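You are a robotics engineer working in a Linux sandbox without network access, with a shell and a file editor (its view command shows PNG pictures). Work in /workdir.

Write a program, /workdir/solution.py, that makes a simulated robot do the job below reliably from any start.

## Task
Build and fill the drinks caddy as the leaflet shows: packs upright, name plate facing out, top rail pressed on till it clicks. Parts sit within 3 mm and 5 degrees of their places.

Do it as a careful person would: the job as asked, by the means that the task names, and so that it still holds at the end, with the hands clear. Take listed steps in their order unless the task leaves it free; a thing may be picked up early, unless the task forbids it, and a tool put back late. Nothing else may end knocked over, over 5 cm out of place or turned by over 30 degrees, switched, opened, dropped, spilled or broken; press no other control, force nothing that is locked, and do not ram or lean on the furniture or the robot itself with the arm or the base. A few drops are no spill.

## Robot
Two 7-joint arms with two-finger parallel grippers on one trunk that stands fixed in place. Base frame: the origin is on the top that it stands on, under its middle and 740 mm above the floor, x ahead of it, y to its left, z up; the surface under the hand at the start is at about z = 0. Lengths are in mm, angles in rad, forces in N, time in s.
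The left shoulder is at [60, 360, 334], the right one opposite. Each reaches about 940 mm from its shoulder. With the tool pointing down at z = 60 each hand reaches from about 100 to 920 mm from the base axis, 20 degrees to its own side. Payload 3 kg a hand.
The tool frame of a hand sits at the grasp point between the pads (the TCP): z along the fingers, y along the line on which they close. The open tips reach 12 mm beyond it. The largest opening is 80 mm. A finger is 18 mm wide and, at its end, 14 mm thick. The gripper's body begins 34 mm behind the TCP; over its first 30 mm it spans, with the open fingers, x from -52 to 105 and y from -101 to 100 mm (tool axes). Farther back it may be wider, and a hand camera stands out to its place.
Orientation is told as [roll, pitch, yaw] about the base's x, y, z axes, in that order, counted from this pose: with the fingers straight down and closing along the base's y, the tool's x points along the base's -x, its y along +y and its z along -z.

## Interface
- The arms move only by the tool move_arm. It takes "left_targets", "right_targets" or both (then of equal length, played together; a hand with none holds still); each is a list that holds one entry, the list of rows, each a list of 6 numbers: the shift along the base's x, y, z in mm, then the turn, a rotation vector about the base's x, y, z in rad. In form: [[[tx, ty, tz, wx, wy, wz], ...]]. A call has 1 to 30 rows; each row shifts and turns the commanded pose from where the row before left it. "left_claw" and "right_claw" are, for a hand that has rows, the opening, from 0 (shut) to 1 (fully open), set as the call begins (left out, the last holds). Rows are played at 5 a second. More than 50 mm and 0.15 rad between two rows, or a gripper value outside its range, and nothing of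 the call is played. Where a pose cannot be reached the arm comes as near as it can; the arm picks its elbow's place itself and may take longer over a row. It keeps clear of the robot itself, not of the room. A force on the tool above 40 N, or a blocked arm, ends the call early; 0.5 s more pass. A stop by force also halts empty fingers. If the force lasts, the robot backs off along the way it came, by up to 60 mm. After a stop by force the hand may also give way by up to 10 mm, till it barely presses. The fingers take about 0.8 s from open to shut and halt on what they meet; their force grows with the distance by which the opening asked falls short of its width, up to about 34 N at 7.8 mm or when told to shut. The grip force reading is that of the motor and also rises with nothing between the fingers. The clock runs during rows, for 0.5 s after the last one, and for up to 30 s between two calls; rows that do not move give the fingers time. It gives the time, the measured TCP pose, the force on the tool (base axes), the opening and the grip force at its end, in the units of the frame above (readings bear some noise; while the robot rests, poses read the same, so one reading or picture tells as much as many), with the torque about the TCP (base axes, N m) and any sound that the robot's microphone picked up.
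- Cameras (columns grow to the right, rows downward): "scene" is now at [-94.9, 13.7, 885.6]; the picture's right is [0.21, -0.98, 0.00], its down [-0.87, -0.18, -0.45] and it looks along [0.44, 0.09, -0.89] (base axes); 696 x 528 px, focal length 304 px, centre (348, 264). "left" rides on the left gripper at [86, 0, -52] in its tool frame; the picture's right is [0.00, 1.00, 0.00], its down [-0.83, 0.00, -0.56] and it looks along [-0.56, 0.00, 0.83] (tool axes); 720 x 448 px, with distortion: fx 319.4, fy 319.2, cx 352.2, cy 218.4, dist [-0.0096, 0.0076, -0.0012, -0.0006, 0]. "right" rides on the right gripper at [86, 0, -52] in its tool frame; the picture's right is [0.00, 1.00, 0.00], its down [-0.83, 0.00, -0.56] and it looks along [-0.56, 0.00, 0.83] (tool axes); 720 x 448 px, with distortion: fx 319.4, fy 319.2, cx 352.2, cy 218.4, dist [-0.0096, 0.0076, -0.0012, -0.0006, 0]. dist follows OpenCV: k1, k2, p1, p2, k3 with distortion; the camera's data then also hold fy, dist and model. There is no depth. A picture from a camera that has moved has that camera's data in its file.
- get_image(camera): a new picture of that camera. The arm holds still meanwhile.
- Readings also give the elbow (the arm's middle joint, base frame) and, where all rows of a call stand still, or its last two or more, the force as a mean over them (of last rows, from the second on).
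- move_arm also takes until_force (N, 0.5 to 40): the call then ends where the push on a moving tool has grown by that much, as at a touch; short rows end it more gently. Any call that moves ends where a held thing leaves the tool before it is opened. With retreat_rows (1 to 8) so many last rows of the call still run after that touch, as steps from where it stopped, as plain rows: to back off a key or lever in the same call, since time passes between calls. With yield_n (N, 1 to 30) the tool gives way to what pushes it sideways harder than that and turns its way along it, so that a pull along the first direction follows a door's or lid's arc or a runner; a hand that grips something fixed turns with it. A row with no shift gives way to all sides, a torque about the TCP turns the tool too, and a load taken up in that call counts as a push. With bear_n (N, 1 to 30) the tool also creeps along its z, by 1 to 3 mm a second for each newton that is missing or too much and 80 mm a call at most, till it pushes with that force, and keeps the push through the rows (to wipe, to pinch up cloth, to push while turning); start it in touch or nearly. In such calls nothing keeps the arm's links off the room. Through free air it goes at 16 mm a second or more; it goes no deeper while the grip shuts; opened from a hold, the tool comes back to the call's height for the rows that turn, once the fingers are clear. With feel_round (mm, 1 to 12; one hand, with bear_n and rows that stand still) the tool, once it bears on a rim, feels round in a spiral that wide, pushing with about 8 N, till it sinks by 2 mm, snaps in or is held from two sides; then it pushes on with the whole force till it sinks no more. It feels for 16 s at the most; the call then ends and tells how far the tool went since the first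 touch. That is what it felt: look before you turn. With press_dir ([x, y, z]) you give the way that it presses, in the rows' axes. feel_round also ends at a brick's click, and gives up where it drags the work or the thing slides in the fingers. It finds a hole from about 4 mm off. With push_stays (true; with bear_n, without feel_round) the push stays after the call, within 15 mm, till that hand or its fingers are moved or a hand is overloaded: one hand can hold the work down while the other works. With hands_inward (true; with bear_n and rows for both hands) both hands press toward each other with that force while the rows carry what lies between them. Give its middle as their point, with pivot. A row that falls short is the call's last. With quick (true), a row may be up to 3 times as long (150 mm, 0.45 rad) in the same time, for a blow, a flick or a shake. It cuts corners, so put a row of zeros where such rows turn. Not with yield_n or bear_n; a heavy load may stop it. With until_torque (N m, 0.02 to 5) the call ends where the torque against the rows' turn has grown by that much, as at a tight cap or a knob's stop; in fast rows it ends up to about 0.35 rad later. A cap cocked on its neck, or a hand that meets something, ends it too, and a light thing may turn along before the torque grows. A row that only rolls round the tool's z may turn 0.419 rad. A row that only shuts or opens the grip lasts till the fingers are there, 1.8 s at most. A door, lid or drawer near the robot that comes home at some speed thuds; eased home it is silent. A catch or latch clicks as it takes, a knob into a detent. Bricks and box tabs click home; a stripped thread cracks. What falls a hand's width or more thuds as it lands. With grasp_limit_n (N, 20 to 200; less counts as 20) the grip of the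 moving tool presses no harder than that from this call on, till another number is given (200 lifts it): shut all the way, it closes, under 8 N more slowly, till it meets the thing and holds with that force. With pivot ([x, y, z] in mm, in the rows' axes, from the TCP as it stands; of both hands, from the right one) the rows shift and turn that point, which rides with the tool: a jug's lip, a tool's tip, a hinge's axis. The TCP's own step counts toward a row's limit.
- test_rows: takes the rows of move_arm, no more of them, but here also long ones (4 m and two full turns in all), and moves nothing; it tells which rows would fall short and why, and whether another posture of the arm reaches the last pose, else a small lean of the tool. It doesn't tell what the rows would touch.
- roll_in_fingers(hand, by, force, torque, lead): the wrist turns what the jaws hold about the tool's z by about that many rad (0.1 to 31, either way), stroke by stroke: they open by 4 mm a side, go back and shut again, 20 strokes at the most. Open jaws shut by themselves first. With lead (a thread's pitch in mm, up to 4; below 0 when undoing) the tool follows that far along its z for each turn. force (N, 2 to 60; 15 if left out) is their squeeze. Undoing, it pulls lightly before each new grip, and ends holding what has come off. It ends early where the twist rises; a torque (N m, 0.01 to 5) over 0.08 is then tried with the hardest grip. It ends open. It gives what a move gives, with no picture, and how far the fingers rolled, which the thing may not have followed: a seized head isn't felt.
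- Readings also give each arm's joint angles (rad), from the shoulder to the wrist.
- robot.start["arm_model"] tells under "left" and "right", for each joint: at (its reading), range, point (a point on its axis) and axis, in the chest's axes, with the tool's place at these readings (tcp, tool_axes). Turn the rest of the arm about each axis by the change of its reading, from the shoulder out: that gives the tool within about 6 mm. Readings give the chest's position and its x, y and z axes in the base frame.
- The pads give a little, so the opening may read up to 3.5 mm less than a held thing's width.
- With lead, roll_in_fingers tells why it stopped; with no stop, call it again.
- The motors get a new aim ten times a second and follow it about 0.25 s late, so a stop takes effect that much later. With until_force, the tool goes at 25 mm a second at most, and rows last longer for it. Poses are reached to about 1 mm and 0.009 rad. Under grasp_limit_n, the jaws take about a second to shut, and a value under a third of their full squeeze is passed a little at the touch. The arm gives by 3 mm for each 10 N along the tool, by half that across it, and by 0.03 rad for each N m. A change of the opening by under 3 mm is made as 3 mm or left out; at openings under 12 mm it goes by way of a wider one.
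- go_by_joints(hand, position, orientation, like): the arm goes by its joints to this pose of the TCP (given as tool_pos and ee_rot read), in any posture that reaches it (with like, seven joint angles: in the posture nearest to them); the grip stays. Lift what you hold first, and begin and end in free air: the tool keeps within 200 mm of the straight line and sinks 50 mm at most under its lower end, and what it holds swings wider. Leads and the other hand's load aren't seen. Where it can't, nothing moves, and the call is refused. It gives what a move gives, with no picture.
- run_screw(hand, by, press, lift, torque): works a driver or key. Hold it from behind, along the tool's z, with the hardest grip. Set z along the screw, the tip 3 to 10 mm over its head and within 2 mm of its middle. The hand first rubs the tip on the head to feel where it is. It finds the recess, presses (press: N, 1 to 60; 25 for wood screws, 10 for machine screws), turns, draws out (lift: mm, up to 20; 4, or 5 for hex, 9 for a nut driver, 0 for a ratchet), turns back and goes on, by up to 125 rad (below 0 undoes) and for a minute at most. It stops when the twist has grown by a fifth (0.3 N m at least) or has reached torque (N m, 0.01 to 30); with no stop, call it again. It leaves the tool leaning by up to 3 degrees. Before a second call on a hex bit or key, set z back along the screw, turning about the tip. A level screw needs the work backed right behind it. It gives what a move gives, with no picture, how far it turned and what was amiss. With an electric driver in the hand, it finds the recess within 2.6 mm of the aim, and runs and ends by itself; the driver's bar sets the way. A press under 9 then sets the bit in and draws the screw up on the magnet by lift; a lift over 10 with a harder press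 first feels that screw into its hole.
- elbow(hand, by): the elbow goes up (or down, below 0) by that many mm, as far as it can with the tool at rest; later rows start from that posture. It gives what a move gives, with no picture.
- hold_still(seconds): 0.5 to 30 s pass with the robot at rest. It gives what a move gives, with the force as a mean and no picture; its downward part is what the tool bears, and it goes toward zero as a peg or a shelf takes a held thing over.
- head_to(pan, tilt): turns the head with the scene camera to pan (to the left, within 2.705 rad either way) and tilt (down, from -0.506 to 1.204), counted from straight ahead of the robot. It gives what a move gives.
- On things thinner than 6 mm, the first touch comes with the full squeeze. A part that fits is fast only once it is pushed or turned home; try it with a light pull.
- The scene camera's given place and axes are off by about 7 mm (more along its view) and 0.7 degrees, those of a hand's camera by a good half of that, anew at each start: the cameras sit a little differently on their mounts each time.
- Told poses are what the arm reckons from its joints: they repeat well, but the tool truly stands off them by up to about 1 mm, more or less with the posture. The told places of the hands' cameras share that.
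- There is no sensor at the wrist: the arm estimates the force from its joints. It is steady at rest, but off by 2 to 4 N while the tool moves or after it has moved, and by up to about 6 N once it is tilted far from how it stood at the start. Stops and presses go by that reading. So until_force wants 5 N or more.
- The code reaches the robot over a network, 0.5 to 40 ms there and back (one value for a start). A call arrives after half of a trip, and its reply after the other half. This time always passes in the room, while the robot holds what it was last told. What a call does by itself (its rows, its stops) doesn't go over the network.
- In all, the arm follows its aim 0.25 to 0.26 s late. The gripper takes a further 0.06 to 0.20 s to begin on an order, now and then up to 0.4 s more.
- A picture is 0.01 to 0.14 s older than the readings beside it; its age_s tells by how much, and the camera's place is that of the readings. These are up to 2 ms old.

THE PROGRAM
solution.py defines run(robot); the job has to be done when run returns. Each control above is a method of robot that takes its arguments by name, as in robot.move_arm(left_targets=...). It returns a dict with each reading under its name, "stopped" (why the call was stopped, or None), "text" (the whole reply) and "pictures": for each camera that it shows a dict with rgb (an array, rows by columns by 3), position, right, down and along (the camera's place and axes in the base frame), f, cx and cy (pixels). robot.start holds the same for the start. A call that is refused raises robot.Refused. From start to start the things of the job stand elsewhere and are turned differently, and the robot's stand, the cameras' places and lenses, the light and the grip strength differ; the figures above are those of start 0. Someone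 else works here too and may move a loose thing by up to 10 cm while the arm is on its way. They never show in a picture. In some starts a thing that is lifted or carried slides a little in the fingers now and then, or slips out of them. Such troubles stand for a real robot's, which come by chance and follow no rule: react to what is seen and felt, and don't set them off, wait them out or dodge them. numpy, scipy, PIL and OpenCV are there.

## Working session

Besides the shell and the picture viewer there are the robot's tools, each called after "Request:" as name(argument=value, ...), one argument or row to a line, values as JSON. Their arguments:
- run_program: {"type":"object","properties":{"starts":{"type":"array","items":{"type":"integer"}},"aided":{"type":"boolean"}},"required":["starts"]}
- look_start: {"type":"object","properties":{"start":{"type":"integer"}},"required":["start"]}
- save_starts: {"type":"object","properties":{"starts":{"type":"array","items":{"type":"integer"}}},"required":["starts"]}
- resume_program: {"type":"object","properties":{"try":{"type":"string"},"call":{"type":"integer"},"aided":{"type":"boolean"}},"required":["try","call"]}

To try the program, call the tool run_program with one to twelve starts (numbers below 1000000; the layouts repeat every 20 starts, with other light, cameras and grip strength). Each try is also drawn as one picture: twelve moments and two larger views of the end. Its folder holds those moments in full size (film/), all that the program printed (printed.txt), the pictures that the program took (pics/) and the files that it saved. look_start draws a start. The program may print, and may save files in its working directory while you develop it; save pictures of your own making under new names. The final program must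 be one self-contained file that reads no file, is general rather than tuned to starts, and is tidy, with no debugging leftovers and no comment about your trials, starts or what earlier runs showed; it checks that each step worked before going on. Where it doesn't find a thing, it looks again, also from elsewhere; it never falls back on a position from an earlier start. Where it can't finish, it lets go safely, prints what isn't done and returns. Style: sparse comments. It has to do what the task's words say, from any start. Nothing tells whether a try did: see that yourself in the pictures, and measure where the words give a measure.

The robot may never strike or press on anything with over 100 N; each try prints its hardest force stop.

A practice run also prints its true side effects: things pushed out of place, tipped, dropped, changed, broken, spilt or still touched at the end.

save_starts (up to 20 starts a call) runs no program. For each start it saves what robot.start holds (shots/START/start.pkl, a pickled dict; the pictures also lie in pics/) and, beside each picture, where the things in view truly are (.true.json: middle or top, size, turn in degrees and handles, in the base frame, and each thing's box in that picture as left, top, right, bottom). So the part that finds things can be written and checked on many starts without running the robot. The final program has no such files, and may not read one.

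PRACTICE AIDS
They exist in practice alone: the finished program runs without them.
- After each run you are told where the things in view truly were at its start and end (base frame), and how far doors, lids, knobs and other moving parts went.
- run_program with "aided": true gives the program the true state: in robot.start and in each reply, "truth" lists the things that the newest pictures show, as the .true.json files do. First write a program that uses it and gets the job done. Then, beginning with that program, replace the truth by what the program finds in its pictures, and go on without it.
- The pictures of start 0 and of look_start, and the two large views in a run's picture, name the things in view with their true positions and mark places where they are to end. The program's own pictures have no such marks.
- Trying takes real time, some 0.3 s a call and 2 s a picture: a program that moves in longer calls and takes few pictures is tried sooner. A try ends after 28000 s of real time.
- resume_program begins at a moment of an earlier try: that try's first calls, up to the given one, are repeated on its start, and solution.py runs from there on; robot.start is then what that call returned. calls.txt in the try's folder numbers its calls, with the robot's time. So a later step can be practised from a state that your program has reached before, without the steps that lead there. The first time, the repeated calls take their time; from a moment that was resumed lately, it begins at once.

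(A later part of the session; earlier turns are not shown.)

```bash
cd /workdir && wc -l src/*.py && cat src/a_geom.py src/b_parts.py
```

```text
   180 src/a_geom.py
   220 src/b_parts.py
   224 src/c_vision.py
   292 src/d_search.py
   186 src/e_arm.py
   177 src/f_cell.py
   247 src/g_scene.py
   405 src/h_handling.py
   293 src/i_job.py
  2224 total
"""Builds and fills the drinks caddy: name plate, walls, dividers, packs, top rail."""
import copy
import functools
import itertools
from collections import namedtuple

import cv2
import numpy as np
from scipy.optimize import linear_sum_assignment
from scipy.sparse.csgraph import dijkstra
from scipy.spatial.transform import Rotation

PI = np.pi
EX, EY, EZ = np.eye(3)
CORNERS = np.array(list(itertools.product((-1.0, 1.0), repeat=3)))
GROW = np.array([[-1.0], [1.0]])


class Trouble(Exception):
    """A step did not work."""


# ---------------------------------------------------------------- geometry

def rot(vector):
    return cv2.Rodrigues(np.asarray(vector, float))[0]


def rotvec(matrix):
    return Rotation.from_matrix(matrix).as_rotvec()


def pose(p=(0, 0, 0), R=np.eye(3)):
    T = np.eye(4)
    T[:3, :3], T[:3, 3] = R, p
    return T


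def flat(x, y, z, yaw=0.0):
    return pose((x, y, z), rot(EZ * yaw))


def inv(T):
    return pose(-T[:3, :3].T @ T[:3, 3], T[:3, :3].T)


def apply(T, points):
    return np.asarray(points) @ T[:3, :3].T + T[:3, 3]


def shifted(T, by):
    return pose(T[:3, 3] + by, T[:3, :3])


def nudged(T, twist):
    """T shifted and turned about its own origin, in outer axes."""
    return pose(T[:3, 3] + twist[:3], rot(twist[3:]) @ T[:3, :3])


def twisted(poses, twists):
    """As nudged, for many twists at once."""
    moved = np.broadcast_to(poses, twists.shape[:-1] + (4, 4)).copy()
    turns = Rotation.from_rotvec(twists[..., 3:].reshape(-1, 3)).as_matrix().reshape(twists.shape[:-1] + (3, 3))
    moved[..., :3, :3], moved[..., :3, 3] = turns @ moved[..., :3, :3], moved[..., :3, 3] + twists[..., :3]
    return moved


def gap(A, B):
    """The twist that takes A to B."""
    return np.r_[B[:3, 3] - A[:3, 3], rotvec(B[:3, :3] @ A[:3, :3].T)]


def line(A, B, step=45.0, turn=0.13):
    """Evenly spaced poses after A, up to B."""
    twist = gap(A, B)
    count = max(1, int(np.ceil(max(norm(twist[:3]) / step, norm(twist[3:]) / turn))))
    return [nudged(A, twist * (k + 1) / count) for k in range(count)]


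def yaw_of(T):
    return np.arctan2(T[1, 0], T[0, 0])


def wrap(angle):
    return (angle + PI) % (2 * PI) - PI


def norm(v):
    return np.linalg.norm(v, axis=-1)


def around(middle, half):
    return middle - half, middle + half


def box(x, y, z):
    return np.array([x, y, z], float).T


def hidden(eye, points, boxes):
    """Whether a box lies between the eye and each point."""
    ray = (points - eye)[:, None, :]
    ray = np.where(np.abs(ray) < 1e-9, 1e-9, ray)
    a, b = (boxes[:, 0] - eye) / ray, (boxes[:, 1] - eye) / ray
    enter, leave = np.minimum(a, b).max(-1), np.maximum(a, b).min(-1)
    return ((enter < leave) & (leave > 0) & (enter < 1)).any(-1)


def solids(boxes, poses):
    """The boxes at each pose, as rows of middle, half sizes and axes."""
    poses = np.reshape(poses, (-1, 4, 4))
    middle = boxes.mean(1) @ poses[:, :3, :3].transpose(0, 2, 1) + poses[:, None, :3, 3]
    half = np.tile((boxes[:, 1] - boxes[:, 0]) / 2, (len(poses), 1))
    return np.c_[middle.reshape(-1, 3), half, np.repeat(poses[:, :3, :3].reshape(-1, 9), len(boxes), 0)]


def separations(first, second, cap):
    """For each solid of the first set, its least gap to the second (below 0: overlap), or cap if that is less."""
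    axes = second[:, 6:].reshape(-1, 3, 3)
    local = np.einsum("abi,bij->abj", first[:, None, :3] - second[:, :3], axes)
    i, j = np.nonzero((np.abs(local) - second[:, 3:6]).max(-1) - norm(first[:, None, 3:6]) < cap)
    a, b = first[i], second[j]
    back = a[:, 6:].reshape(-1, 3, 3).transpose(0, 2, 1)
    C = back @ axes[j]
    t = back @ (b[:, :3] - a[:, :3])[..., None]
    A, ha, hb = np.abs(C), a[:, 3:6, None], b[:, None, 3:6]
    p, q = [1, 2, 0], [2, 0, 1]
    faces = np.maximum(np.abs(t[..., 0]) - ha[..., 0] - (A * hb).sum(2),
                       np.abs((C * t).sum(1)) - hb[:, 0] - (A * ha).sum(1))
    crossed = (np.abs(t[:, q] * C[:, p] - t[:, p] * C[:, q]) - ha[:, p] * A[:, q] - ha[:, q] * A[:, p]
               - hb[..., p] * A[..., q] - hb[..., q] * A[..., p])
    crossed = np.where(A < 0.999, crossed / np.sqrt(np.maximum(1 - C ** 2, 1e-6)), -np.inf)
    least = np.full(len(first), float(cap))
    np.minimum.at(least, i, np.maximum(faces.max(1), crossed.max((1, 2))))
    return least


def separation(first, second, cap=60.0):
    return separations(first, second, cap).min()


class Shape:
    """Solid boxes and the edges that show in a picture, in a part's own axes."""

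    def __init__(self, boxes):
        self.boxes = np.array(boxes, float)
        self.lo, self.hi = self.boxes[:, 0].min(0), self.boxes[:, 1].max(0)
        self.edges, self.posts = np.zeros((0, 13)), []

    def edge(self, a, b, face, other, bright=0):
        """An edge between two faces; bright is 1 where `face` is the brighter side, -1 where darker."""
        a, b = np.array(a, float), np.array(b, float)
        cuts = np.linspace(a, b, int(np.ceil(norm(b - a) / 12)) + 1)
        rows = [np.r_[p, q, face, other, bright] for p, q in zip(cuts, cuts[1:])]
        self.edges = np.vstack([self.edges, rows])

    def rim(self, x, y, z, up=1, hole=False, bright=0, trim=0.8):
        """The four edges round a level rectangle."""
        out = -1 if hole else 1
        for i, s in enumerate((-out, out)):
            self.edge((x[0] + trim, y[i], z), (x[1] - trim, y[i], z), up * EZ, s * EY, bright)
            self.edge((x[i], y[0] + trim, z), (x[i], y[1] - trim, z), up * EZ, s * EX, bright)

    def uprights(self, x, y, z, notch=False):
        for (i, sx), (j, sy) in itertools.product(enumerate((-1, 1)), repeat=2):
            self.edge((x[i], y[j], z[0]), (x[i], y[j], z[1]), sy * EY, (-sx if notch else sx) * EX)

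    def outline(self, eye):
        """The edges, and the flanks of the dark round posts as seen from eye."""
        rows = [self.edges]
        for x, radius, z0, z1 in self.posts:
            toward = np.r_[eye[0] - x, eye[1], 0]
            near = min(radius / norm(toward), 0.9)
            toward /= norm(toward)
            cuts = np.linspace(z0, z1, int((z1 - z0) / 12) + 2)
            for side in (-1, 1):
                out = toward * near + side * np.cross(EZ, toward) * np.sqrt(1 - near ** 2)
                p = x * EX + radius * out
                rows.append([np.r_[p + a * EZ, p + b * EZ, toward, out, -1] for a, b in zip(cuts, cuts[1:])])
        return np.vstack(rows)


# ---------------------------------------------------------------- parts (mm; x along the part, z up from its foot)

TRAY_TOP, BASE_TOP, GROOVE_FLOOR, WALL_TOP = 10.0, 18.0, 10.0, 64.0
FLOORS = (0, TRAY_TOP, 18.5)  # the table, a tray, a rack or the base
SIDE_Y, PLATE_Y, ROW_Y = 41.0, -61.0, 23.0
NOTCH_X = (-112.0, -56.0, 0.0, 56.0, 112.0)
CELL_X = (-84.0, -28.0, 28.0, 84.0)
PEG_X, PEG_HEIGHT, NOTCH_DEPTH, NOTCH_HALF, BEVEL = 84.0, 14.0, 23.2, 3.6, 1.5
BACK_ROW = ("berry", "coffee", "chai", "malt")
FRONT_ROW = ("orange", "cocoa", "lemon", "mint")
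TINTS = {"berry": (0.34, 0.26), "coffee": (0.10, -0.17), "chai": (0.81, -0.23), "malt": (-0.20, 0.25),
         "orange": (0.49, -0.87), "cocoa": (0.41, -0.37), "lemon": (0.17, -1.14), "mint": (-0.29, -0.47)}


def slot_shape():
    shape = Shape([box((-138, 138), (-70, 70), (0, BASE_TOP))])
    shape.rim(around(0, 45.5), around(PLATE_Y, 2.65), BASE_TOP, hole=True, bright=1)
    return shape


def base_shape():
    shape = slot_shape()
    shape.rim((-138, 138), (-70, 70), BASE_TOP)
    for y, half in ((-SIDE_Y, 3.75), (0, 8.75), (SIDE_Y, 3.75)):
        shape.rim(around(0, 127.75), around(y, half), BASE_TOP, hole=True, bright=1)
    return shape


def leaflet_shape():
    shape = Shape([box((-210, 210), (0, 4), (0, 297))])
    for side in (-1, 1):
        shape.edge((210 * side, 0, 3), (210 * side, 0, 294), -EY, side * EX, bright=1)
    shape.edge((-208, 0, 297), (208, 0, 297), -EY, EZ, bright=1)
    shape.edge((-208, 0, 0), (208, 0, 0), -EY, -EZ)
    return shape


def block_shape(length, thickness, height):
    x, y = around(0, length / 2), around(0, thickness / 2)
    shape = Shape([box(x, y, (0, height))])
    shape.rim(x, y, height)
    shape.rim(x, y, 0, up=-1)
    shape.uprights(x, y, (1, height - 1))
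    return shape


def wall_shape(thickness, pegs=()):
    y, top = around(0, thickness / 2), WALL_TOP - GROOVE_FLOOR
    floor = top - NOTCH_DEPTH
    ends = [-127] + [x + s * NOTCH_HALF for x in NOTCH_X for s in (-1, 1)] + [127]
    teeth = list(zip(ends[::2], ends[1::2]))
    shape = Shape([box((-127, 127), y, (0, floor))] + [box(x, y, (floor, top)) for x in teeth]
                  + [box(around(x, 4), (-4, 4), (top, top + PEG_HEIGHT)) for x in pegs])
    for x in teeth:
        shape.rim(np.where(np.abs(x) < 127, x + np.array([BEVEL, -BEVEL]), x), y, top)
    for x in NOTCH_X:
        for s in (-1, 1):
            lip = x + s * NOTCH_HALF
            shape.edge((lip, y[0] + 0.8, top - BEVEL), (lip, y[1] - 0.8, top - BEVEL), (EZ - s * EX) / np.sqrt(2), -s * EX)
        shape.uprights(around(x, NOTCH_HALF), y, (floor + 1, top - 2), notch=True)
        for side in y:
            shape.edge((x - 3, side, floor), (x + 3, side, floor), EZ, np.sign(side) * EY)
    shape.uprights((-127, 127), y, (1, top - 2))
    shape.rim((-127, 127), y, 0, up=-1)
    shape.posts = [(x, 3.95, top + 2, top + PEG_HEIGHT - 2) for x in pegs]
    return shape


def divider_shape():
    y, top = (-3, 3), WALL_TOP - BASE_TOP
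    notches = [around(-SIDE_Y, NOTCH_HALF), around(0, 5 + NOTCH_HALF), around(SIDE_Y, NOTCH_HALF)]
    ends = [-53, *np.ravel(notches), 53]
    shape = Shape([box((-53, 53), y, (NOTCH_DEPTH, top))]
                  + [box(x, y, (0, NOTCH_DEPTH)) for x in zip(ends[::2], ends[1::2])])
    bevelled = around(0, 52.85), around(0, 2.85)
    shape.rim(*bevelled, top - 0.15)
    shape.uprights(*bevelled, (1, top - 1))
    for side in (-1, 1):
        shape.edge((52.85 * side, -2.2, 0.15), (52.85 * side, 2.2, 0.15), side * EX, -EZ)
        for left, right in zip(ends[::2], ends[1::2]):
            shape.edge((left + 2, 2.85 * side, 0.15), (right - 2, 2.85 * side, 0.15), side * EY, -EZ)
    for x in notches:
        shape.uprights(x, y, (2.5, NOTCH_DEPTH - 1), notch=True)
        for side in y:
            shape.edge((x[0] + 1, side, NOTCH_DEPTH), (x[1] - 1, side, NOTCH_DEPTH), -EZ, np.sign(side) * EY)
    return shape


def rail_shape():
    x, y, z = around(0, 93.4), around(0, 7.6), (58.0, 72.4)
    shape = Shape([box(x, y, z)] + [box(around(s * PEG_X, 6), (-6, 6), (0, z[0])) for s in (-1, 1)])
    shape.rim(x, y, z[1], trim=2)
    shape.rim(x, y, z[0], up=-1, trim=2)
    shape.uprights(x, y, (z[0] + 2, z[1] - 2))
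    for s in (-1, 1):
        shape.posts.append((s * PEG_X, 7.9, 3, z[0] - 3))
        for angle in np.arange(8) * PI / 4:
            out = rot(EZ * angle) @ EX
            middle, half = s * PEG_X * EX + 7.7 * out, 2.2 * np.cross(EZ, out)
            shape.edge(middle - half, middle + half, -EZ, out)
    return shape


def rack_shape(part):
    """The two ridges between which a thin part stands on its tray."""
    x, ys = around(0, 0.7 * part.hi[0]), [around(side * (part.hi[1] + 3), 2) for side in (-1, 1)]
    shape = Shape([box(x, y, (0, 9)) for y in ys])
    for y in ys:
        shape.rim(x, y, 9)
        shape.rim(x, y, 0, up=-1)
    return shape


def racked_shape(part):
    """A part as it shows on its tray, with its foot behind the rack if it has one."""
    racked = copy.copy(part)
    racked.boxes = np.vstack([part.boxes, *([RACKS[part].boxes] if part in RACKS else [])])
    return racked


def built_shape(parts):
    """The base with the edges of the given (shape, pose) parts added, and without the rims that they fill."""
    built = Shape(BASE.boxes)
    built.edges = BASE.edges
    for shape, T in parts:
        local = apply(inv(T), (built.edges[:, :3] + built.edges[:, 3:6]) / 2)
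        covered = ((local > shape.lo - 1.5) & (local < shape.hi + 1.5)).all(1) & (built.edges[:, 12] > 0)
        e = shape.edges
        added = np.c_[apply(T, e[:, :3]), apply(T, e[:, 3:6]), e[:, 6:9] @ T[:3, :3].T, e[:, 9:12] @ T[:3, :3].T, e[:, 12]]
        built.edges = np.vstack([built.edges[~covered], added])
    return built


BASE, SIDE, MIDDLE = base_shape(), wall_shape(6), wall_shape(16, (-PEG_X, PEG_X))
DIVIDER, RAIL = divider_shape(), rail_shape()
PLATE, PACK, SLOT, LEAFLET = block_shape(90, 4.2, 34), block_shape(45.3, 25.3, 82), slot_shape(), leaflet_shape()
RACKS = {part: rack_shape(part) for part in (SIDE, DIVIDER, PLATE)}
BODY_HEIGHTS = {MIDDLE: (0, WALL_TOP - GROOVE_FLOOR), RAIL: RAIL.boxes[0, :, 2]}
TRAY = Shape([box(around(0, 135.5), around(0, 140.5), (0, TRAY_TOP))])
STANDING = (np.eye(3),)
PACK_RESTS, PART_RESTS = (STANDING + (rot(EX * PI / 2), rot(turn * PI / 2)) for turn in (EY, -EX))
ABOUT_FACE = flat(0, 0, 0, PI)
LEAFLET_LEAN, LEAFLET_X = np.radians(30), 492.0

# The hand in the tool's axes: palm, body, camera, the box opposite it, flange, round wrist.
HAND = np.array([box((-20, 20), (-101, 101), (-58, -34)), box((-31, 31), (-103, 103), (-105, -58)),
                 box((20, 106), (-18, 18), (-95, -36)), box((-53, -20), (-20, 20), (-90, -45)),
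                 box((-52, 52), (-52, 52), (-165, -105)),
                 *(box(around(0, x), around(0, y), (-290, -165)) for x, y in ((70, 36), (57, 57), (36, 70)))])
# The room that the hand's camera needs to see what is held.
LENS = np.array([box((70, 100), (-10, 10), (-60, -30))])

# The room: table, back wall, shelf, the robot's camera mast with its foot, and its two round columns.
ROOM = np.array([box((-200, 900), (-1200, 1200), (-100, 0)), box((728, 900), (-1200, 1200), (0, 900)),
                 box((425, 900), (-1200, 1200), (640, 900)),
                 box((-120, 12), (-18, 18), (0, 900)), box((-120, 69), (-27, 27), (0, 104)), box((-60, 60), (-55, 55), (0, 60)),
                 *(box((-100, x), around(y, half), (0, 400)) for y in (-360, 360) for x, half in ((135, 35), (120, 62), (98, 80)))])


def body_of(shape):
    """The corners of a part's main block, without pegs and posts."""
    lo, hi = shape.lo.copy(), shape.hi.copy()
    lo[2], hi[2] = BODY_HEIGHTS.get(shape, (lo[2], hi[2]))
    return lo, hi


def head_down(shape):
    return pose((0, 0, shape.hi[2]), rot(EY * PI))


def finger_boxes(width):
    """Both fingers in the tool's axes, as stacked boxes."""
    steps = ((12, 2, 0, 15), (2, -7, 0, 18), (-7, -20, 7, 23), (-20, -40, 10, 27))
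    return np.array([box((-10, 10), sorted((s * (width / 2 + inner), s * (width / 2 + outer))), (z1, z0))
                     for s in (-1, 1) for z0, z1, inner, outer in steps])


def pads_shape(width):
    """The edges of the dark pads that the hand's camera sees, in the tool's axes."""
    shape, w = Shape([box((0, 1), (0, 1), (-200, -199))]), width / 2
    for s in (-1, 1):
        shape.edge((8.25, s * (w + 1), 9.2), (8.25, s * (w + 7), 9.2), EX, EZ, -1)
        shape.edge((-8.25, s * (w + 1), -6.4), (-8.25, s * (w + 6), -6.4), -EZ, -EX, -1)
        shape.edge((8.25, s * (w + 9.45), -4.5), (8.25, s * (w + 9.45), 7), EX, s * EY, -1)
        shape.edge((6, s * (w + 7.93), -6.4), (-6, s * (w + 7.93), -6.4), -EZ, s * EY, -1)
    return shape


def hand(poses, width):
    return solids(np.vstack([HAND, finger_boxes(width)]), poses)


def laid(shape, T, floor):
    """T turned about the shape's middle till a face lies level, and set on the floor height."""
    middle, k = (shape.lo + shape.hi) / 2, np.abs(T[2, :3]).argmax()
    R = Rotation.align_vectors([EZ], [T[:3, k] * np.sign(T[2, k])])[0].as_matrix() @ T[:3, :3]
    return pose(np.r_[apply(T, middle)[:2], floor + (shape.hi - middle)[k]], R) @ pose(-middle)


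def levelled(shape, T):
    """T laid exactly on the floor that it nearly rests on, if there is one."""
    rests = [laid(shape, T, floor) for floor in FLOORS]
    return next((rest for rest in rests if norm(gap(T, rest)[:3]) < 2.5 and norm(gap(T, rest)[3:]) < 0.03), T)


class Thing:
    def __init__(self, name, shape, T):
        self.name, self.shape, self.T = name, shape, T
        self.home, self.lost, self.missed = None, False, []

    @property
    def middle(self):
        return apply(self.T, (self.shape.lo + self.shape.hi) / 2)

    @property
    def boxes(self):
        """The room that it claims. A pack in its cell yields a little to a finger's back."""
        return self.shape.boxes - GROW * EY * 4.4 * (self.shape is PACK and self.home is not None)
```

```bash
cd /workdir && cat src/c_vision.py
```

```text
# ---------------------------------------------------------------- fitting shapes to pictures

PIXEL_NOISE, BLUR_NOISE, SURFACE_NOISE = 0.7, 0.5, 0.12
POSE_NOISE = np.array([0.4, 0.4, 0.4, 0.001, 0.001, 0.001])
MOUNT_NOISE = np.array([3, 3, 4, 0.007, 0.007, 0.007])
RESTING = np.array([8, 8, 0.7, 0.003, 0.003, 0.1])
ANYHOW = np.array([8, 8, 6, 0.1, 0.1, 0.1])


def camera_pose(picture):
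    axes = np.array([picture[k] for k in ("right", "down", "along")]).T
    return pose(picture["position"], Rotation.from_matrix(axes).as_matrix())


class View:
    """One picture of a hand camera, with the tool's pose when it was taken."""

    def __init__(self, picture, arm):
        self.arm, self.rgb = arm, picture["rgb"].astype(np.float32)
        # The readings tell the tool's place best, the picture's data its axes.
        self.tool = pose(arm.T[:3, 3], camera_pose(picture)[:3, :3] @ arm.mount[:3, :3].T)
        self.told = self.tool @ arm.mount
        self.f = np.array([picture["f"], picture.get("fy", picture["f"])])
        self.centre = np.array([picture["cx"], picture["cy"]])
        self.dist = np.array(picture.get("dist", np.zeros(5)), float)
        self.size = np.array(self.rgb.shape[1::-1])
        self.fingers = [(Shape(finger_boxes(arm.width) + GROW * (0.5 + arm.doubt)), self.tool)]

    @property
    def camera(self):
        return self.told @ self.arm.mount_error

    def project(self, points):
        c = apply(inv(self.camera), points)
        z = np.maximum(c[..., 2], 1.0)
        x, y = c[..., 0] / z, c[..., 1] / z
        r = np.minimum(x * x + y * y, 3.0)
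        k1, k2, p1, p2 = self.dist[:4]
        g = 1 + r * (k1 + r * k2)
        uv = np.stack([x * g + 2 * p1 * x * y + p2 * (r + 2 * x * x),
                       y * g + 2 * p2 * x * y + p1 * (r + 2 * y * y)], -1)
        return np.where(c[..., 2:] > 10, uv * self.f + self.centre, -1e3)

    def sample(self, uv):
        grid = uv.reshape(len(uv), -1, 2).astype(np.float32)
        return cv2.remap(self.rgb, grid, None, cv2.INTER_LINEAR, borderMode=cv2.BORDER_REPLICATE).reshape(uv.shape[:-1] + (3,))

    def frames(self, uv):
        return ((uv > 4) & (uv < self.size - 5)).all(-1)

    def open_at(self, uv):
        """Which pixels show something else than the fingers."""
        free = np.ones(self.rgb.shape[:2], np.uint8)
        for low, high in self.fingers[0][0].boxes + GROW:
            corners = self.project(apply(self.tool, np.where(CORNERS > 0, high, low)))
            cv2.fillConvexPoly(free, cv2.convexHull(corners.astype(np.int32)), 0)
        column, row = np.moveaxis(np.clip(uv, 0, self.size - 1).astype(int), -1, 0)
        return free[row, column] * self.frames(uv)

    def sees(self, points, screens=()):
        """Which points lie in the picture and behind neither the fingers nor a (shape, pose) of screens."""
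        ok = self.frames(self.project(points))
        for shape, T in [*self.fingers, *screens]:
            back = inv(T)
            ok[ok] = ~hidden(apply(back, self.camera[:3, 3]), apply(back, points[ok]), shape.boxes - GROW * 0.6)
        return ok


class Edges:
    """Contrast profiles across the visible edges of a shape, in one view."""
    STEP = 0.5

    def __init__(self, view, shape, T, reach, screens=()):
        R, camera = T[:3, :3], view.camera
        e = shape.outline(apply(inv(T), camera[:3, 3]))
        a, b = apply(T, e[:, :3]), apply(T, e[:, 3:6])
        ray = camera[:3, 3] - (a + b) / 2
        ray /= norm(ray)[:, None]
        facing = np.stack([(ray * (e[:, k:k + 3] @ R.T)).sum(1) for k in (6, 9)], 1)
        along = view.project(b) - view.project(a)
        ok = (facing.max(1) > 0.05) & (norm(along) > 2.5)
        ok &= view.sees(np.vstack([a, b]), [(shape, T), *screens]).reshape(2, -1).all(0)
        self.view, self.index, self.count = view, np.flatnonzero(ok), ok.sum()
        if not self.count:
            return
        e, a, b, along, facing = e[ok], a[ok], b[ok], along[ok], facing[ok]
        self.points, self.weight = (a + b) / 2, np.minimum(norm(along), 20) / 20
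        runs = np.abs(e[:, 3:6] - e[:, :3]).argmax(1)
        totals = np.bincount(runs, self.weight)
        self.share = self.weight * np.minimum(np.sqrt(totals.max() / totals[runs]), 4)
        normal = along[:, ::-1] * (1, -1) / norm(along)[:, None]
        c = apply(inv(camera), self.points)
        slope = normal * view.f / c[:, 2:]
        self.slope = np.c_[slope, -(slope * c[:, :2]).sum(1) / c[:, 2]] @ camera[:3, :3].T

        self.half = int(reach / self.STEP) + 2
        offsets = np.arange(-self.half - 2, self.half + 3) * self.STEP
        spots = view.project(a[:, None] + (b - a)[:, None] * np.linspace(0.05, 0.95, 9)[:, None])
        colour = view.sample(spots[:, :, None] + normal[:, None, None] * offsets[:, None]).mean(1)
        change = (colour[:, 4:] + colour[:, 3:-1] - colour[:, 1:-3] - colour[:, :-4]) / 3
        change /= colour.mean(2, keepdims=True).mean(1, keepdims=True) + 12
        grey = change.mean(2)
        tint = norm(change - grey[..., None])
        outward = np.array([(self.slope * (e[:, k:k + 3] @ R.T)).sum(1) for k in (6, 9)])
        self.outward, self.bulge = np.sign(outward).mean(0), outward.sum(0)
        sign = (-e[:, 12] * np.sign(outward[1]) * (facing[:, 0] > 0.05))[:, None]
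        grey = np.where(sign == 0, grey, np.maximum(grey * sign, 0))
        self.contrast = np.hypot(grey, np.where(sign == 0, 1.0, 0.5) * tint)
        self.response = self.contrast ** 2 / (self.contrast ** 2 + 0.04 ** 2)
        self.crest = self.response * (self.contrast / (cv2.dilate(self.contrast, np.ones((1, 9))) + 1e-6)) ** 2

    def jacobian(self, origin):
        return np.c_[self.slope, np.cross(self.points - origin, self.slope)]

    def score(self, origin, twists, slack):
        """Summed edge evidence, within slack pixels, with the shape moved by each twist."""
        crest = cv2.GaussianBlur(cv2.dilate(self.crest, np.ones((1, 2 * int(slack) + 1))), (0, 1), slack + 0.3)
        k = np.rint(twists @ self.jacobian(origin).T / self.STEP).astype(int)
        return crest[np.arange(self.count), np.clip(k + self.half, 0, 2 * self.half)] @ self.share

    def match(self, spread):
        """Offset in pixels to the likeliest contrast peak of each edge, and that peak's response."""
        c = self.contrast
        at = np.arange(1 - self.half, self.half) * self.STEP
        peak = (c[:, 1:-1] >= c[:, :-2]) & (c[:, 1:-1] > c[:, 2:])
        merit = peak * np.sqrt(c[:, 1:-1]) * np.exp(-0.5 * (at / spread) ** 2)
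        k, rows = merit.argmax(1), np.arange(self.count)
        lo, mid, hi = c[rows, k], c[rows, k + 1], c[rows, k + 2]
        fine = np.clip(0.5 * (lo - hi) / np.minimum(lo - 2 * mid + hi, -1e-9), -0.5, 0.5)
        return at[k] + fine * self.STEP, self.response[rows, k + 1] * peak[rows, k]

    def equations(self, origin, spread):
        """Normal equations for the shape's twist about origin, allowing for a blurred outline and the told pose's error."""
        offset, response = self.match(spread)
        w = np.sqrt(self.weight * self.share) * response * np.maximum(1 - (offset / (2 * spread)) ** 2, 0) ** 2 / PIXEL_NOISE ** 2
        J = self.jacobian(origin)
        N, noise = np.c_[J, self.outward, self.bulge], np.r_[POSE_NOISE, BLUR_NOISE, SURFACE_NOISE]
        shared = (J.T * w) @ N @ np.linalg.inv((N.T * w) @ N + np.diag(noise ** -2.0))
        K = (J.T - shared @ N.T) * w
        return K @ J, K @ offset


def edges_in(views, shape, T, reach, screens=()):
    return [edges for edges in (Edges(view, shape, T, reach, screens) for view in views) if edges.count > 2]


def support(views, shape, T, screens=(), swell=0):
    """The share of the shape's visible edges that the pictures bear out, with its outline up to swell steps off."""
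    found, total = edges_in(views, shape, T, 3, screens), 0
    for e in found:
        crest = cv2.dilate(e.crest, np.ones((1, 3)))
        total += max(crest[np.arange(e.count), e.half + (k * e.outward).astype(int)] @ e.share for k in range(-swell, swell + 1))
    return total / (sum(e.share.sum() for e in found) + 1.5)


def snap(views, shape, T, spans, screens=(), axes=np.eye(3)):
    """T moved to where the edges agree best, within spans (a twist's six limits, in axes)."""
    spans, turn = np.array(spans, float), np.kron(np.eye(2), axes)
    found = edges_in(views, shape, T, 0, screens)
    if not found:
        return T
    pace = np.abs(np.vstack([edges.jacobian(T[:3, 3]) for edges in found]) @ turn)
    found = edges_in(views, shape, T, np.percentile(pace @ spans, 90) + 3, screens)
    pace = np.percentile(pace, 95, axis=0)
    slack = 0.8
    while np.prod(2 * np.ceil(spans * pace / slack) + 1) > 4000:
        slack *= 1.15
    counts = np.ceil(spans * pace / slack)
    cell, best = spans / np.maximum(counts, 1), np.zeros((1, 6))
    while True:
        grid = np.stack(np.meshgrid(*[np.arange(-n, n + 1) for n in counts]), -1).reshape(-1, 6)
        twists = np.unique((best[:, None] + grid * cell).reshape(-1, 6).round(6), axis=0)
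        score = sum(edges.score(T[:3, 3], twists @ turn.T, slack) for edges in found)
        score *= 1 - 0.04 * norm(twists / (spans + 1e-9)) ** 2
        best = twists[np.argsort(-score)[:max(8, 2000 // 3 ** np.count_nonzero(spans))]]
        if slack < 1:
            return nudged(T, turn @ best[0])
        slack, cell, counts = slack / 2, cell / 2, np.minimum(counts, 1)


def fit(views, shape, T, sigmas=RESTING, screens=(), spreads=(2, 1.3, 1), prior=None, axes=np.eye(3)):
    """The pose that suits the edges best; sigmas (in axes) tell how far it may lie from the prior."""
    prior = T if prior is None else prior
    turn = np.kron(np.eye(2), axes)
    stiffness = turn @ np.diag(np.asarray(sigmas) ** -2.0) @ turn.T
    for spread in spreads:
        H, g = stiffness.copy(), stiffness @ gap(T, prior)
        for edges in edges_in(views, shape, T, 2 * spread + 1, screens):
            h, pull = edges.equations(T[:3, 3], spread)
            H, g = H + h, g + pull
        T = nudged(T, np.linalg.solve(H, g))
    return T


def calibrate(arm, views, thing):
    """Finds how the hand's camera truly sits, together with the pose of a resting thing."""
    shape, prior = thing.shape, thing.T
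    stiffness = np.r_[MOUNT_NOISE, RESTING] ** -2.0
    for spans in ((16, 16, 12, 0, 0, 0.04), (7, 7, 5, 0, 0, 0.02), (4, 4, 3, 0, 0, 0.01), None, None, None):
        H, g = np.diag(stiffness), stiffness * np.r_[gap(arm.mount_error, np.eye(4)), gap(thing.T, prior)]
        for view in views:
            T = thing.T
            if spans:
                T = fit([view], shape, snap([view], shape, T, spans), (5, 5, 5, 0.01, 0.01, 0.02))
            if support([view], shape, T) < 0.45:
                continue
            h, pull = Edges(view, shape, T, 3).equations(T[:3, 3], 1)
            R, arm_of_turn = view.camera[:3, :3], T[:3, 3] - view.camera[:3, 3]
            A = np.c_[-np.kron(np.eye(2), R), np.eye(6)]
            A[:3, 3:6] = -np.cross(R.T, arm_of_turn).T
            H, g = H + A.T @ h @ A, g + A.T @ (pull + h @ gap(thing.T, T))
        step = np.linalg.solve(H, g)
        arm.mount_error = arm.mount_error @ pose(step[:3], rot(step[3:6]))
        thing.T = nudged(thing.T, step[6:])


def pad_offset(views, width):
    """Where the middle between the pads shows in the tool's axes. The mean of the views blurs all else away."""
    blend, pads = copy.copy(views[0]), pads_shape(width)
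    blend.rgb, blend.fingers = np.mean([view.rgb for view in views], 0), []
    T = fit([blend], pads, snap([blend], pads, blend.tool, (3, 3, 3, 0, 0, 0)), (3, 3, 3, 0.002, 0.002, 0.002))
    return (inv(blend.tool) @ T)[:3, 3] * (support([blend], pads, T) > 0.5)
```

```bash
cd /workdir && cat src/d_search.py
```

```text
# ---------------------------------------------------------------- searching the pictures

DIRECTIONS = 24


def ridges(rgb):
    """For each direction, counted from down the rows, how clearly an edge runs that way at each pixel."""
    image = cv2.GaussianBlur(np.log(rgb + 12), (0, 0), 0.7)
    gx, gy = (cv2.Sobel(image, cv2.CV_32F, *order) / 8 for order in ((0, 1), (1, 0)))
    xx, xy, yy = (cv2.blur((a * b).mean(2), (2, 2)) for a, b in ((gx, gx), (gx, gy), (gy, gy)))
    scale = 1 / (0.5 * (xx + yy) + 0.5 * cv2.dilate(xx + yy, np.ones((3, 3))) + 0.03 ** 2)
    return [np.maximum(((yy - xx) * float(np.cos(angle)) - 2 * xy * float(np.sin(angle))) * scale, 0) ** 2
            for angle in np.arange(DIRECTIONS) * 2 * PI / DIRECTIONS]


class Level:
    """What the views agree to see in one level plane: edge strength by direction, on a grid."""

    def __init__(self, views, z, region, step, blur=3):
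        self.z, self.step = z, step
        self.xs, self.ys = (np.arange(lo, hi, step) for lo, hi in region)
        grid = np.stack(np.meshgrid(self.xs, self.ys, [z], indexing="ij"), -1)[:, :, 0]
        self.strength, count = np.zeros((DIRECTIONS,) + grid.shape[:2], np.float32), np.float32(0.7)
        for view in views:
            uv = view.project(grid)
            seen = cv2.erode(view.open_at(uv), np.ones((3, 3)))
            self.strength += [cv2.dilate(ridge * seen, np.ones((blur, blur))) for ridge in ridges(view.sample(uv))]
            count = count + seen
        self.strength /= count

    def match(self, lines, yaws):
        """For each grid point, how well an outline (rows of middle and direction) fits there at best, and its yaw."""
        lengthwise = np.abs(lines[:, 2 + np.abs(lines[:, 2:]).sum(0).argmax()]) > 0.5
        weights = np.where(lengthwise, 0.7 / lengthwise.sum(), 0.3 / (~lengthwise).sum()).astype(np.float32)
        pad = int(norm(lines[:, :2]).max() / self.step) + 2
        padded = np.pad(self.strength, ((0, 0), (pad, pad), (pad, pad)))
        rows, columns = self.strength.shape[1:]
        best, turned = np.zeros((2, rows, columns), np.float32)
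        for yaw in yaws:
            R = rot(EZ * yaw)[:2, :2]
            offsets = np.rint(lines[:, :2] @ R.T / self.step).astype(int) + pad
            kinds = np.rint((np.arctan2(lines[:, 3], lines[:, 2]) + yaw) / PI * DIRECTIONS).astype(int)
            score = np.zeros_like(best)
            for (i, j), k, weight in zip(offsets, kinds % DIRECTIONS, weights):
                score += weight * padded[k, i:i + rows, j:j + columns]
            turned[score > best] = yaw
            best = np.maximum(best, score)
        return best, turned

    def peaks(self, score, turned, count, half):
        """The best places, at most two within each outline of these half sizes."""
        size = 2 * int(4 / self.step) + 1
        i, j = np.nonzero((score >= cv2.dilate(score, np.ones((size, size)))) & (score > 0))
        found = []
        for k in np.argsort(-score[i, j])[:30 * count]:
            T = flat(self.xs[i[k]], self.ys[j[k]], self.z, turned[i[k], j[k]])
            if sum((np.abs(apply(inv(other), T[:3, 3])[:2]) < half + 4).all() for other in found) < 2:
                found.append(T)
            if len(found) == count:
                break
        return found


def top_outline(shape, R=np.eye(3)):
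    """For a shape resting with axes R: the edges of its upper face, and the heights of that face and of its foot."""
    a, b = shape.edges[:, :3] @ R.T, shape.edges[:, 3:6] @ R.T
    middle = (shape.lo + shape.hi) / 2 @ R.T
    level = np.abs(a[:, 2] - b[:, 2]) < 0.1
    top = a[level, 2].max()
    upper = level & (a[:, 2] > top - 0.5)
    lines = np.c_[((a + b) / 2 - middle)[upper, :2], ((b - a) / norm(b - a)[:, None])[upper, :2]]
    return lines, pose((-middle[0], -middle[1], -top), R), top - (np.array([shape.lo, shape.hi]) @ R[2]).min()


def candidates(views, shape, floor, region, count, R=np.eye(3), step=1.5, yaws=(0, PI), blur=3):
    """Poses where the shape may rest on the floor height, the likeliest first."""
    lines, below, height = top_outline(shape, R)
    reach = norm(lines[:, :2]).max()
    level = Level(views, floor + height, np.array(region) + (-reach, reach), step, blur)
    score, turned = level.match(lines[::len(lines) // 80 + 1], np.arange(*yaws, blur * step / reach))
    return [T @ below for T in level.peaks(score, turned, count, np.abs(lines[:, :2]).max(0))]


def likeness(view, strength, edges, poses):
    """For each pose, the summed strength along the edges that face the camera, and their number."""
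    R, ray = poses[:, :3, :3].transpose(0, 2, 1), poses[:, None, :3, 3] - view.camera[:3, 3]
    a, b = (edges[:, k:k + 3] @ R + poses[:, None, :3, 3] for k in (0, 3))
    eye = -ray @ poses[:, :3, :3]
    facing = np.minimum(*(((edges[:, :3] - eye) * edges[:, k:k + 3]).sum(2) for k in (6, 9))) < 0
    a, b = view.project(a), view.project(b)
    kind = np.rint(np.arctan2(*np.moveaxis(b - a, -1, 0)) / PI * DIRECTIONS).astype(int) % DIRECTIONS
    column, row = np.moveaxis(np.clip((a + b) / 2, 0, view.size - 1).astype(int), -1, 0)
    value = strength[kind, row, column] * (facing & view.frames((a + b) / 2))
    return np.array([value.sum(1), (value != 0).sum(1)])


def hunt(views, strengths, shape, poses, sway, count):
    """The poses that suit the edges best, found by letting the better of many stray in their own axes, less in each round."""
    random, middle, outline = np.random.default_rng(0), pose((shape.lo + shape.hi) / 2), shape.outline(1e4 * EY)
    for slack in (6, 4, 3, 2, 1):
        edges, total = outline[::len(outline) // (40 + 240 // slack) + 1], 0
        for view, strength in zip(views, strengths):
            strength = np.array([cv2.blur(cv2.dilate(ridge, np.ones((slack + 1,) * 2)), (slack,) * 2) for ridge in strength])
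            strength -= np.array([cv2.blur(ridge, (41, 41)) for ridge in strength]) + 0.05
            total += np.hstack([likeness(view, strength, edges, poses[k:k + 2000]) for k in range(0, len(poses), 2000)])
        poses = distinct(shape, poses[np.argsort(-total[0] / np.sqrt(total[1] + 10))[:3000]], 100 if slack > 1 else count)
        if slack > 1:
            twists = random.normal(size=(100, len(poses), 6)) * sway * slack / 6
            twists[0] = 0
            poses = (poses @ twisted(middle, twists) @ inv(middle)).reshape(-1, 4, 4)
    return poses


def distinct(shape, poses, count, apart=4.0):
    """The first poses that each put the shape's corners somewhere else."""
    corners = np.where(CORNERS > 0, shape.hi, shape.lo) @ poses[:, :3, :3].transpose(0, 2, 1) + poses[:, None, :3, 3]
    kept, left = [], np.ones(len(poses), bool)
    while left.any() and len(kept) < count:
        kept.append(left.argmax())
        left &= norm(corners - corners[kept[-1]]).max(1) > apart
    return poses[kept]


def overlaps(shape, T, others, by=2.0):
    return any(separation(solids(shape.boxes, T), solids(other.boxes, at), 1) < -by for other, at in others)


def polish(views, shape, T, screens, may_lean):
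    """The pose near T that the pictures bear out best, after its support."""
    T = fit(views, shape, snap(views, shape, T, (3, 3, 1.5, 0, 0, 0.02), screens), RESTING, screens)
    score = support(views, shape, T, screens)
    if may_lean and score > 0.35:
        turn = 18 / np.max(shape.hi - shape.lo)
        leant = fit(views, shape, snap(views, shape, T, (3, 3, 3, turn, turn, turn), screens), ANYHOW, screens)
        if support(views, shape, leant, screens) > score + 0.05:
            return support(views, shape, leant, screens), leant
    return score, T


def search(views, shape, region, count, floors, rests, screens):
    """Up to count poses where the pictures show the shape, apart from the screens and each other, after their supports."""
    rough = [fit(views, shape, T, spreads=(3, 2, 1.3, 1)) for floor in floors for R in rests
             for T in candidates(views, shape, floor, region, 2 * count + 2, R)]
    solid = [screen for screen in screens if screen[0] is not BASE]
    kept = []
    for T in sorted(rough, key=lambda T: -support(views, shape, T)):
        if len(kept) < count and not overlaps(shape, T, solid + kept):
            kept.append((shape, T))
    found = [polish(views, shape, T, [*screens, *kept[:k], *kept[k + 1:]], len(rests) > 1) for k, (_, T) in enumerate(kept)]
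    found.sort(key=lambda item: -item[0])
    return [(score, T) for k, (score, T) in enumerate(found)
            if not overlaps(shape, T, [*screens, *((shape, better) for _, better in found[:k])], 3)]


def unclaimed(view, screens):
    """Which pixels show neither the fingers nor an edge or the print of one of the screens."""
    free = view.open_at(np.moveaxis(np.indices(view.size), 0, -1)).T.copy()
    for shape, T in screens:
        if shape in (PACK, LEAFLET, PLATE):
            points = view.project(apply(T, np.random.default_rng(0).uniform(shape.lo, shape.hi, (2000, 3))))
            if view.frames(points).any():
                cv2.fillConvexPoly(free, cv2.convexHull(points[view.frames(points)].astype(np.int32)), 0)
        edges = shape.outline(apply(inv(T), view.camera[:3, 3]))[Edges(view, shape, T, 0, screens).index, :6]
        cv2.polylines(free, view.project(apply(T, edges.reshape(-1, 2, 3))).round().astype(np.int32), False, 0, 3)
    return free


def along_lines(view, strength, ends):
    """The mean strength along lines in a picture, given by their ends."""
    kind = np.rint(np.arctan2(*(ends[:, 1] - ends[:, 0]).T) / PI * DIRECTIONS).astype(int) % DIRECTIONS
    uv = np.linspace(ends[:, 0], ends[:, 1], 9)
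    column, row = np.moveaxis(np.clip(uv, 0, view.size - 1).astype(int), -1, 0)
    return np.sqrt(strength[kind, row, column] * view.frames(uv)).mean(0) ** 2


def segments(view, strength):
    """The straight edges of a picture, as the rays to their two ends."""
    grey = np.log(view.rgb.mean(2) / 12 + 1) * 82
    ends = cv2.createLineSegmentDetector().detect(grey.astype(np.uint8))[0].reshape(-1, 2, 2)
    ends = ends[(norm(ends[:, 1] - ends[:, 0]) > 12) & (along_lines(view, strength, ends) > 0.1)]
    return np.insert((ends - view.centre) / view.f, 2, 1, axis=2) @ view.camera[:3, :3].T


def straight_edges(views, strengths):
    """The ends of edges in space, the clearest first: for each edge of a picture, the one that all views bear out best."""
    strengths = [np.array([cv2.dilate(ridge, np.ones((2, 2))) for ridge in strength]) for strength in strengths]
    cameras, found, merits = [(view.camera[:3, 3], segments(view, s)) for view, s in zip(views, strengths)], [], []
    for a, rays in cameras:
        b = np.vstack([np.tile(b, (len(theirs), 1)) for b, theirs in cameras if b is not a])
        theirs = np.vstack([theirs for b, theirs in cameras if b is not a])
        normals = np.cross(theirs[:, 0], theirs[:, 1])
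        ends = a + np.moveaxis((normals * (b - a)).sum(1) / (rays @ normals.T), 2, 1)[..., None] * rays[:, None]
        middles = ends.mean(2) - b
        between = (np.cross(theirs[:, 0], middles) * np.cross(middles, theirs[:, 1])).sum(2) > 0
        ok, merit = between & ((ends[..., 2] > -4) & (ends[..., 2] < 160)).all(2), np.zeros(between.shape)
        merit[ok] = sum(along_lines(view, strength, view.project(ends[ok])) for view, strength in zip(views, strengths))
        found.append(ends[np.arange(len(ends)), merit.argmax(1)])
        merits.append(merit.max(1))
    found = np.vstack(found)
    return found[np.argsort(-np.hstack(merits) ** 2 * np.sqrt(np.minimum(norm(found[:, 1] - found[:, 0]), 60)))]


def unexplained(edges, region, known, count):
    """The first edges in a region that differ from each other and belong to none of the known solids."""
    lo, hi = np.array([*region, (2.5, 130)]).T
    edges, kept = edges[((edges > lo) & (edges < hi)).all((1, 2))], []
    while len(edges) and len(kept) < count:
        dots = solids(np.repeat(np.linspace(*edges[0], 3)[:, None], 2, 1), np.eye(4))
        if separations(dots, known, 5).max() > 2:
            kept.append(edges[0])
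        edges = edges[np.minimum(norm(edges - edges[0]).max(1), norm(edges - edges[0, ::-1]).max(1)) > 8]
    return kept


def poses_along(shape, a, b):
    """The poses above the table that put one of the shape's long edges on the line from a to b."""
    lo, hi = body_of(shape)
    k, length = (hi - lo).argmax(), norm(b - a)
    axis, corners = np.eye(3)[k], np.where(CORNERS > 0, hi, lo)
    starts = [corner + axis * slide for corner in corners[CORNERS[:, k] <= 0] for slide in np.arange(-3, hi[k] - lo[k] - length + 7, 4)]
    line_up = Rotation.align_vectors([b - a], [axis])[0].as_matrix()
    rolled = np.array([pose(a, line_up @ rot(axis * roll)) for roll in np.arange(0, 2 * PI, 0.15)])
    poses = (rolled[:, None] @ np.reshape([pose(-start) for start in starts], (-1, 4, 4))).reshape(-1, 4, 4)
    return poses[(poses[:, 2, :3] @ corners.T).min(1) + poses[:, 2, 3] > -2.5]


def search_fallen(views, shape, region, screens, floors):
    """Poses, at any slant, where the pictures show the shape apart from the screens, after their supports."""
    known = np.vstack([solids(other.boxes, T) for other, T in screens + floors])
    strengths = [np.array(ridges(view.rgb)) * unclaimed(view, screens) for view in views]
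    poses = [poses_along(shape, *ends) for ends in unexplained(straight_edges(views, strengths), region, known, 25)]
    if not sum(map(len, poses)):
        return []
    lo, hi = body_of(shape)
    sway = np.r_[2.5, 2.5, 2.5, 4 / np.maximum(norm((hi - lo) * (1 - np.eye(3))), 40)]
    found = []
    for T in hunt(views, strengths, shape, np.vstack(poses), sway, 20):
        if not overlaps(shape, T, [screen for screen in screens if screen[0] is not BASE] + floors, 4):
            T = fit(views, shape, T, ANYHOW, screens, (3, 2, 1.3, 1, 1))
            found.append((support(views, shape, T, screens), T))
    return sorted(found, key=lambda item: -item[0])


def patches(views, shape, T, axis, side, screens):
    """One face of a block as each view shows it: colours at about 2 mm, which of them are seen, and how squarely."""
    half = (shape.hi - shape.lo) / 2
    spans = [np.linspace(2 - h, h - 2, int(h)) for h in np.delete(half, axis)]
    grid = np.insert(np.stack(np.meshgrid(*spans, indexing="ij"), -1), axis, side * half[axis], -1)
    points = apply(T, grid + shape.lo + half)
    for view in views:
        ray = view.camera[:3, 3] - points.mean((0, 1))
        facing = side * ray @ T[:3, axis] / norm(ray)
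        if facing > 0.25:
            seen = view.sees(points.reshape(-1, 3), screens).reshape(points.shape[:2])
            if seen.mean() > 0.3:
                yield view.sample(view.project(points)), seen, facing


def tint_of(views, T, screens):
    """A pack's colour, as the logarithms of red and of blue over green."""
    total, weight = np.zeros(2), 1e-6
    for axis, side in itertools.product(range(3), (-1, 1)):
        for rgb, seen, facing in patches(views, PACK, T, axis, side, screens):
            w = facing ** 2 * np.sqrt(seen.sum())
            total += w * np.median(np.log((rgb[seen][:, [0, 2]] + 5) / (rgb[seen][:, 1:2] + 5)), 0)
            weight += w
    return total / weight


def uprightness(views, T, screens):
    """Above 0 where the cup that is printed on a pack's wide faces lies in the half that T takes for the lower."""
    votes = []
    for side in (-1, 1):
        for rgb, seen, facing in patches(views, PACK, T, 1, side, screens):
            if seen[3:-3, 14:27].mean() > 0.9:
                grey = np.log(rgb.mean(2) + 8)
                ink = np.abs(grey[9:14].mean(0) - (grey[:2].mean(0) + grey[-2:].mean(0)) / 2)
                lower, upper = ink[13:18].mean(), ink[-18:-13].mean()
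                votes.append(facing * (lower - upper) / (lower + upper + 0.1))
    return sum(votes)


def lettering(views, T, side, screens):
    """How strongly one face of the name plate is printed above and below its middle, or None if no view shows it."""
    marks = []
    for rgb, seen, _ in patches(views, PLATE, T, 1, side, screens):
        if seen[5:-5, 4:13].mean() > 0.8:
            ink = np.abs(np.diff(np.log(rgb.mean(2) + 8), axis=0))[5:-5].mean(0)
            marks.append((ink[9:13].mean(), ink[4:8].mean()))
    return max(marks, key=max, default=None)
```

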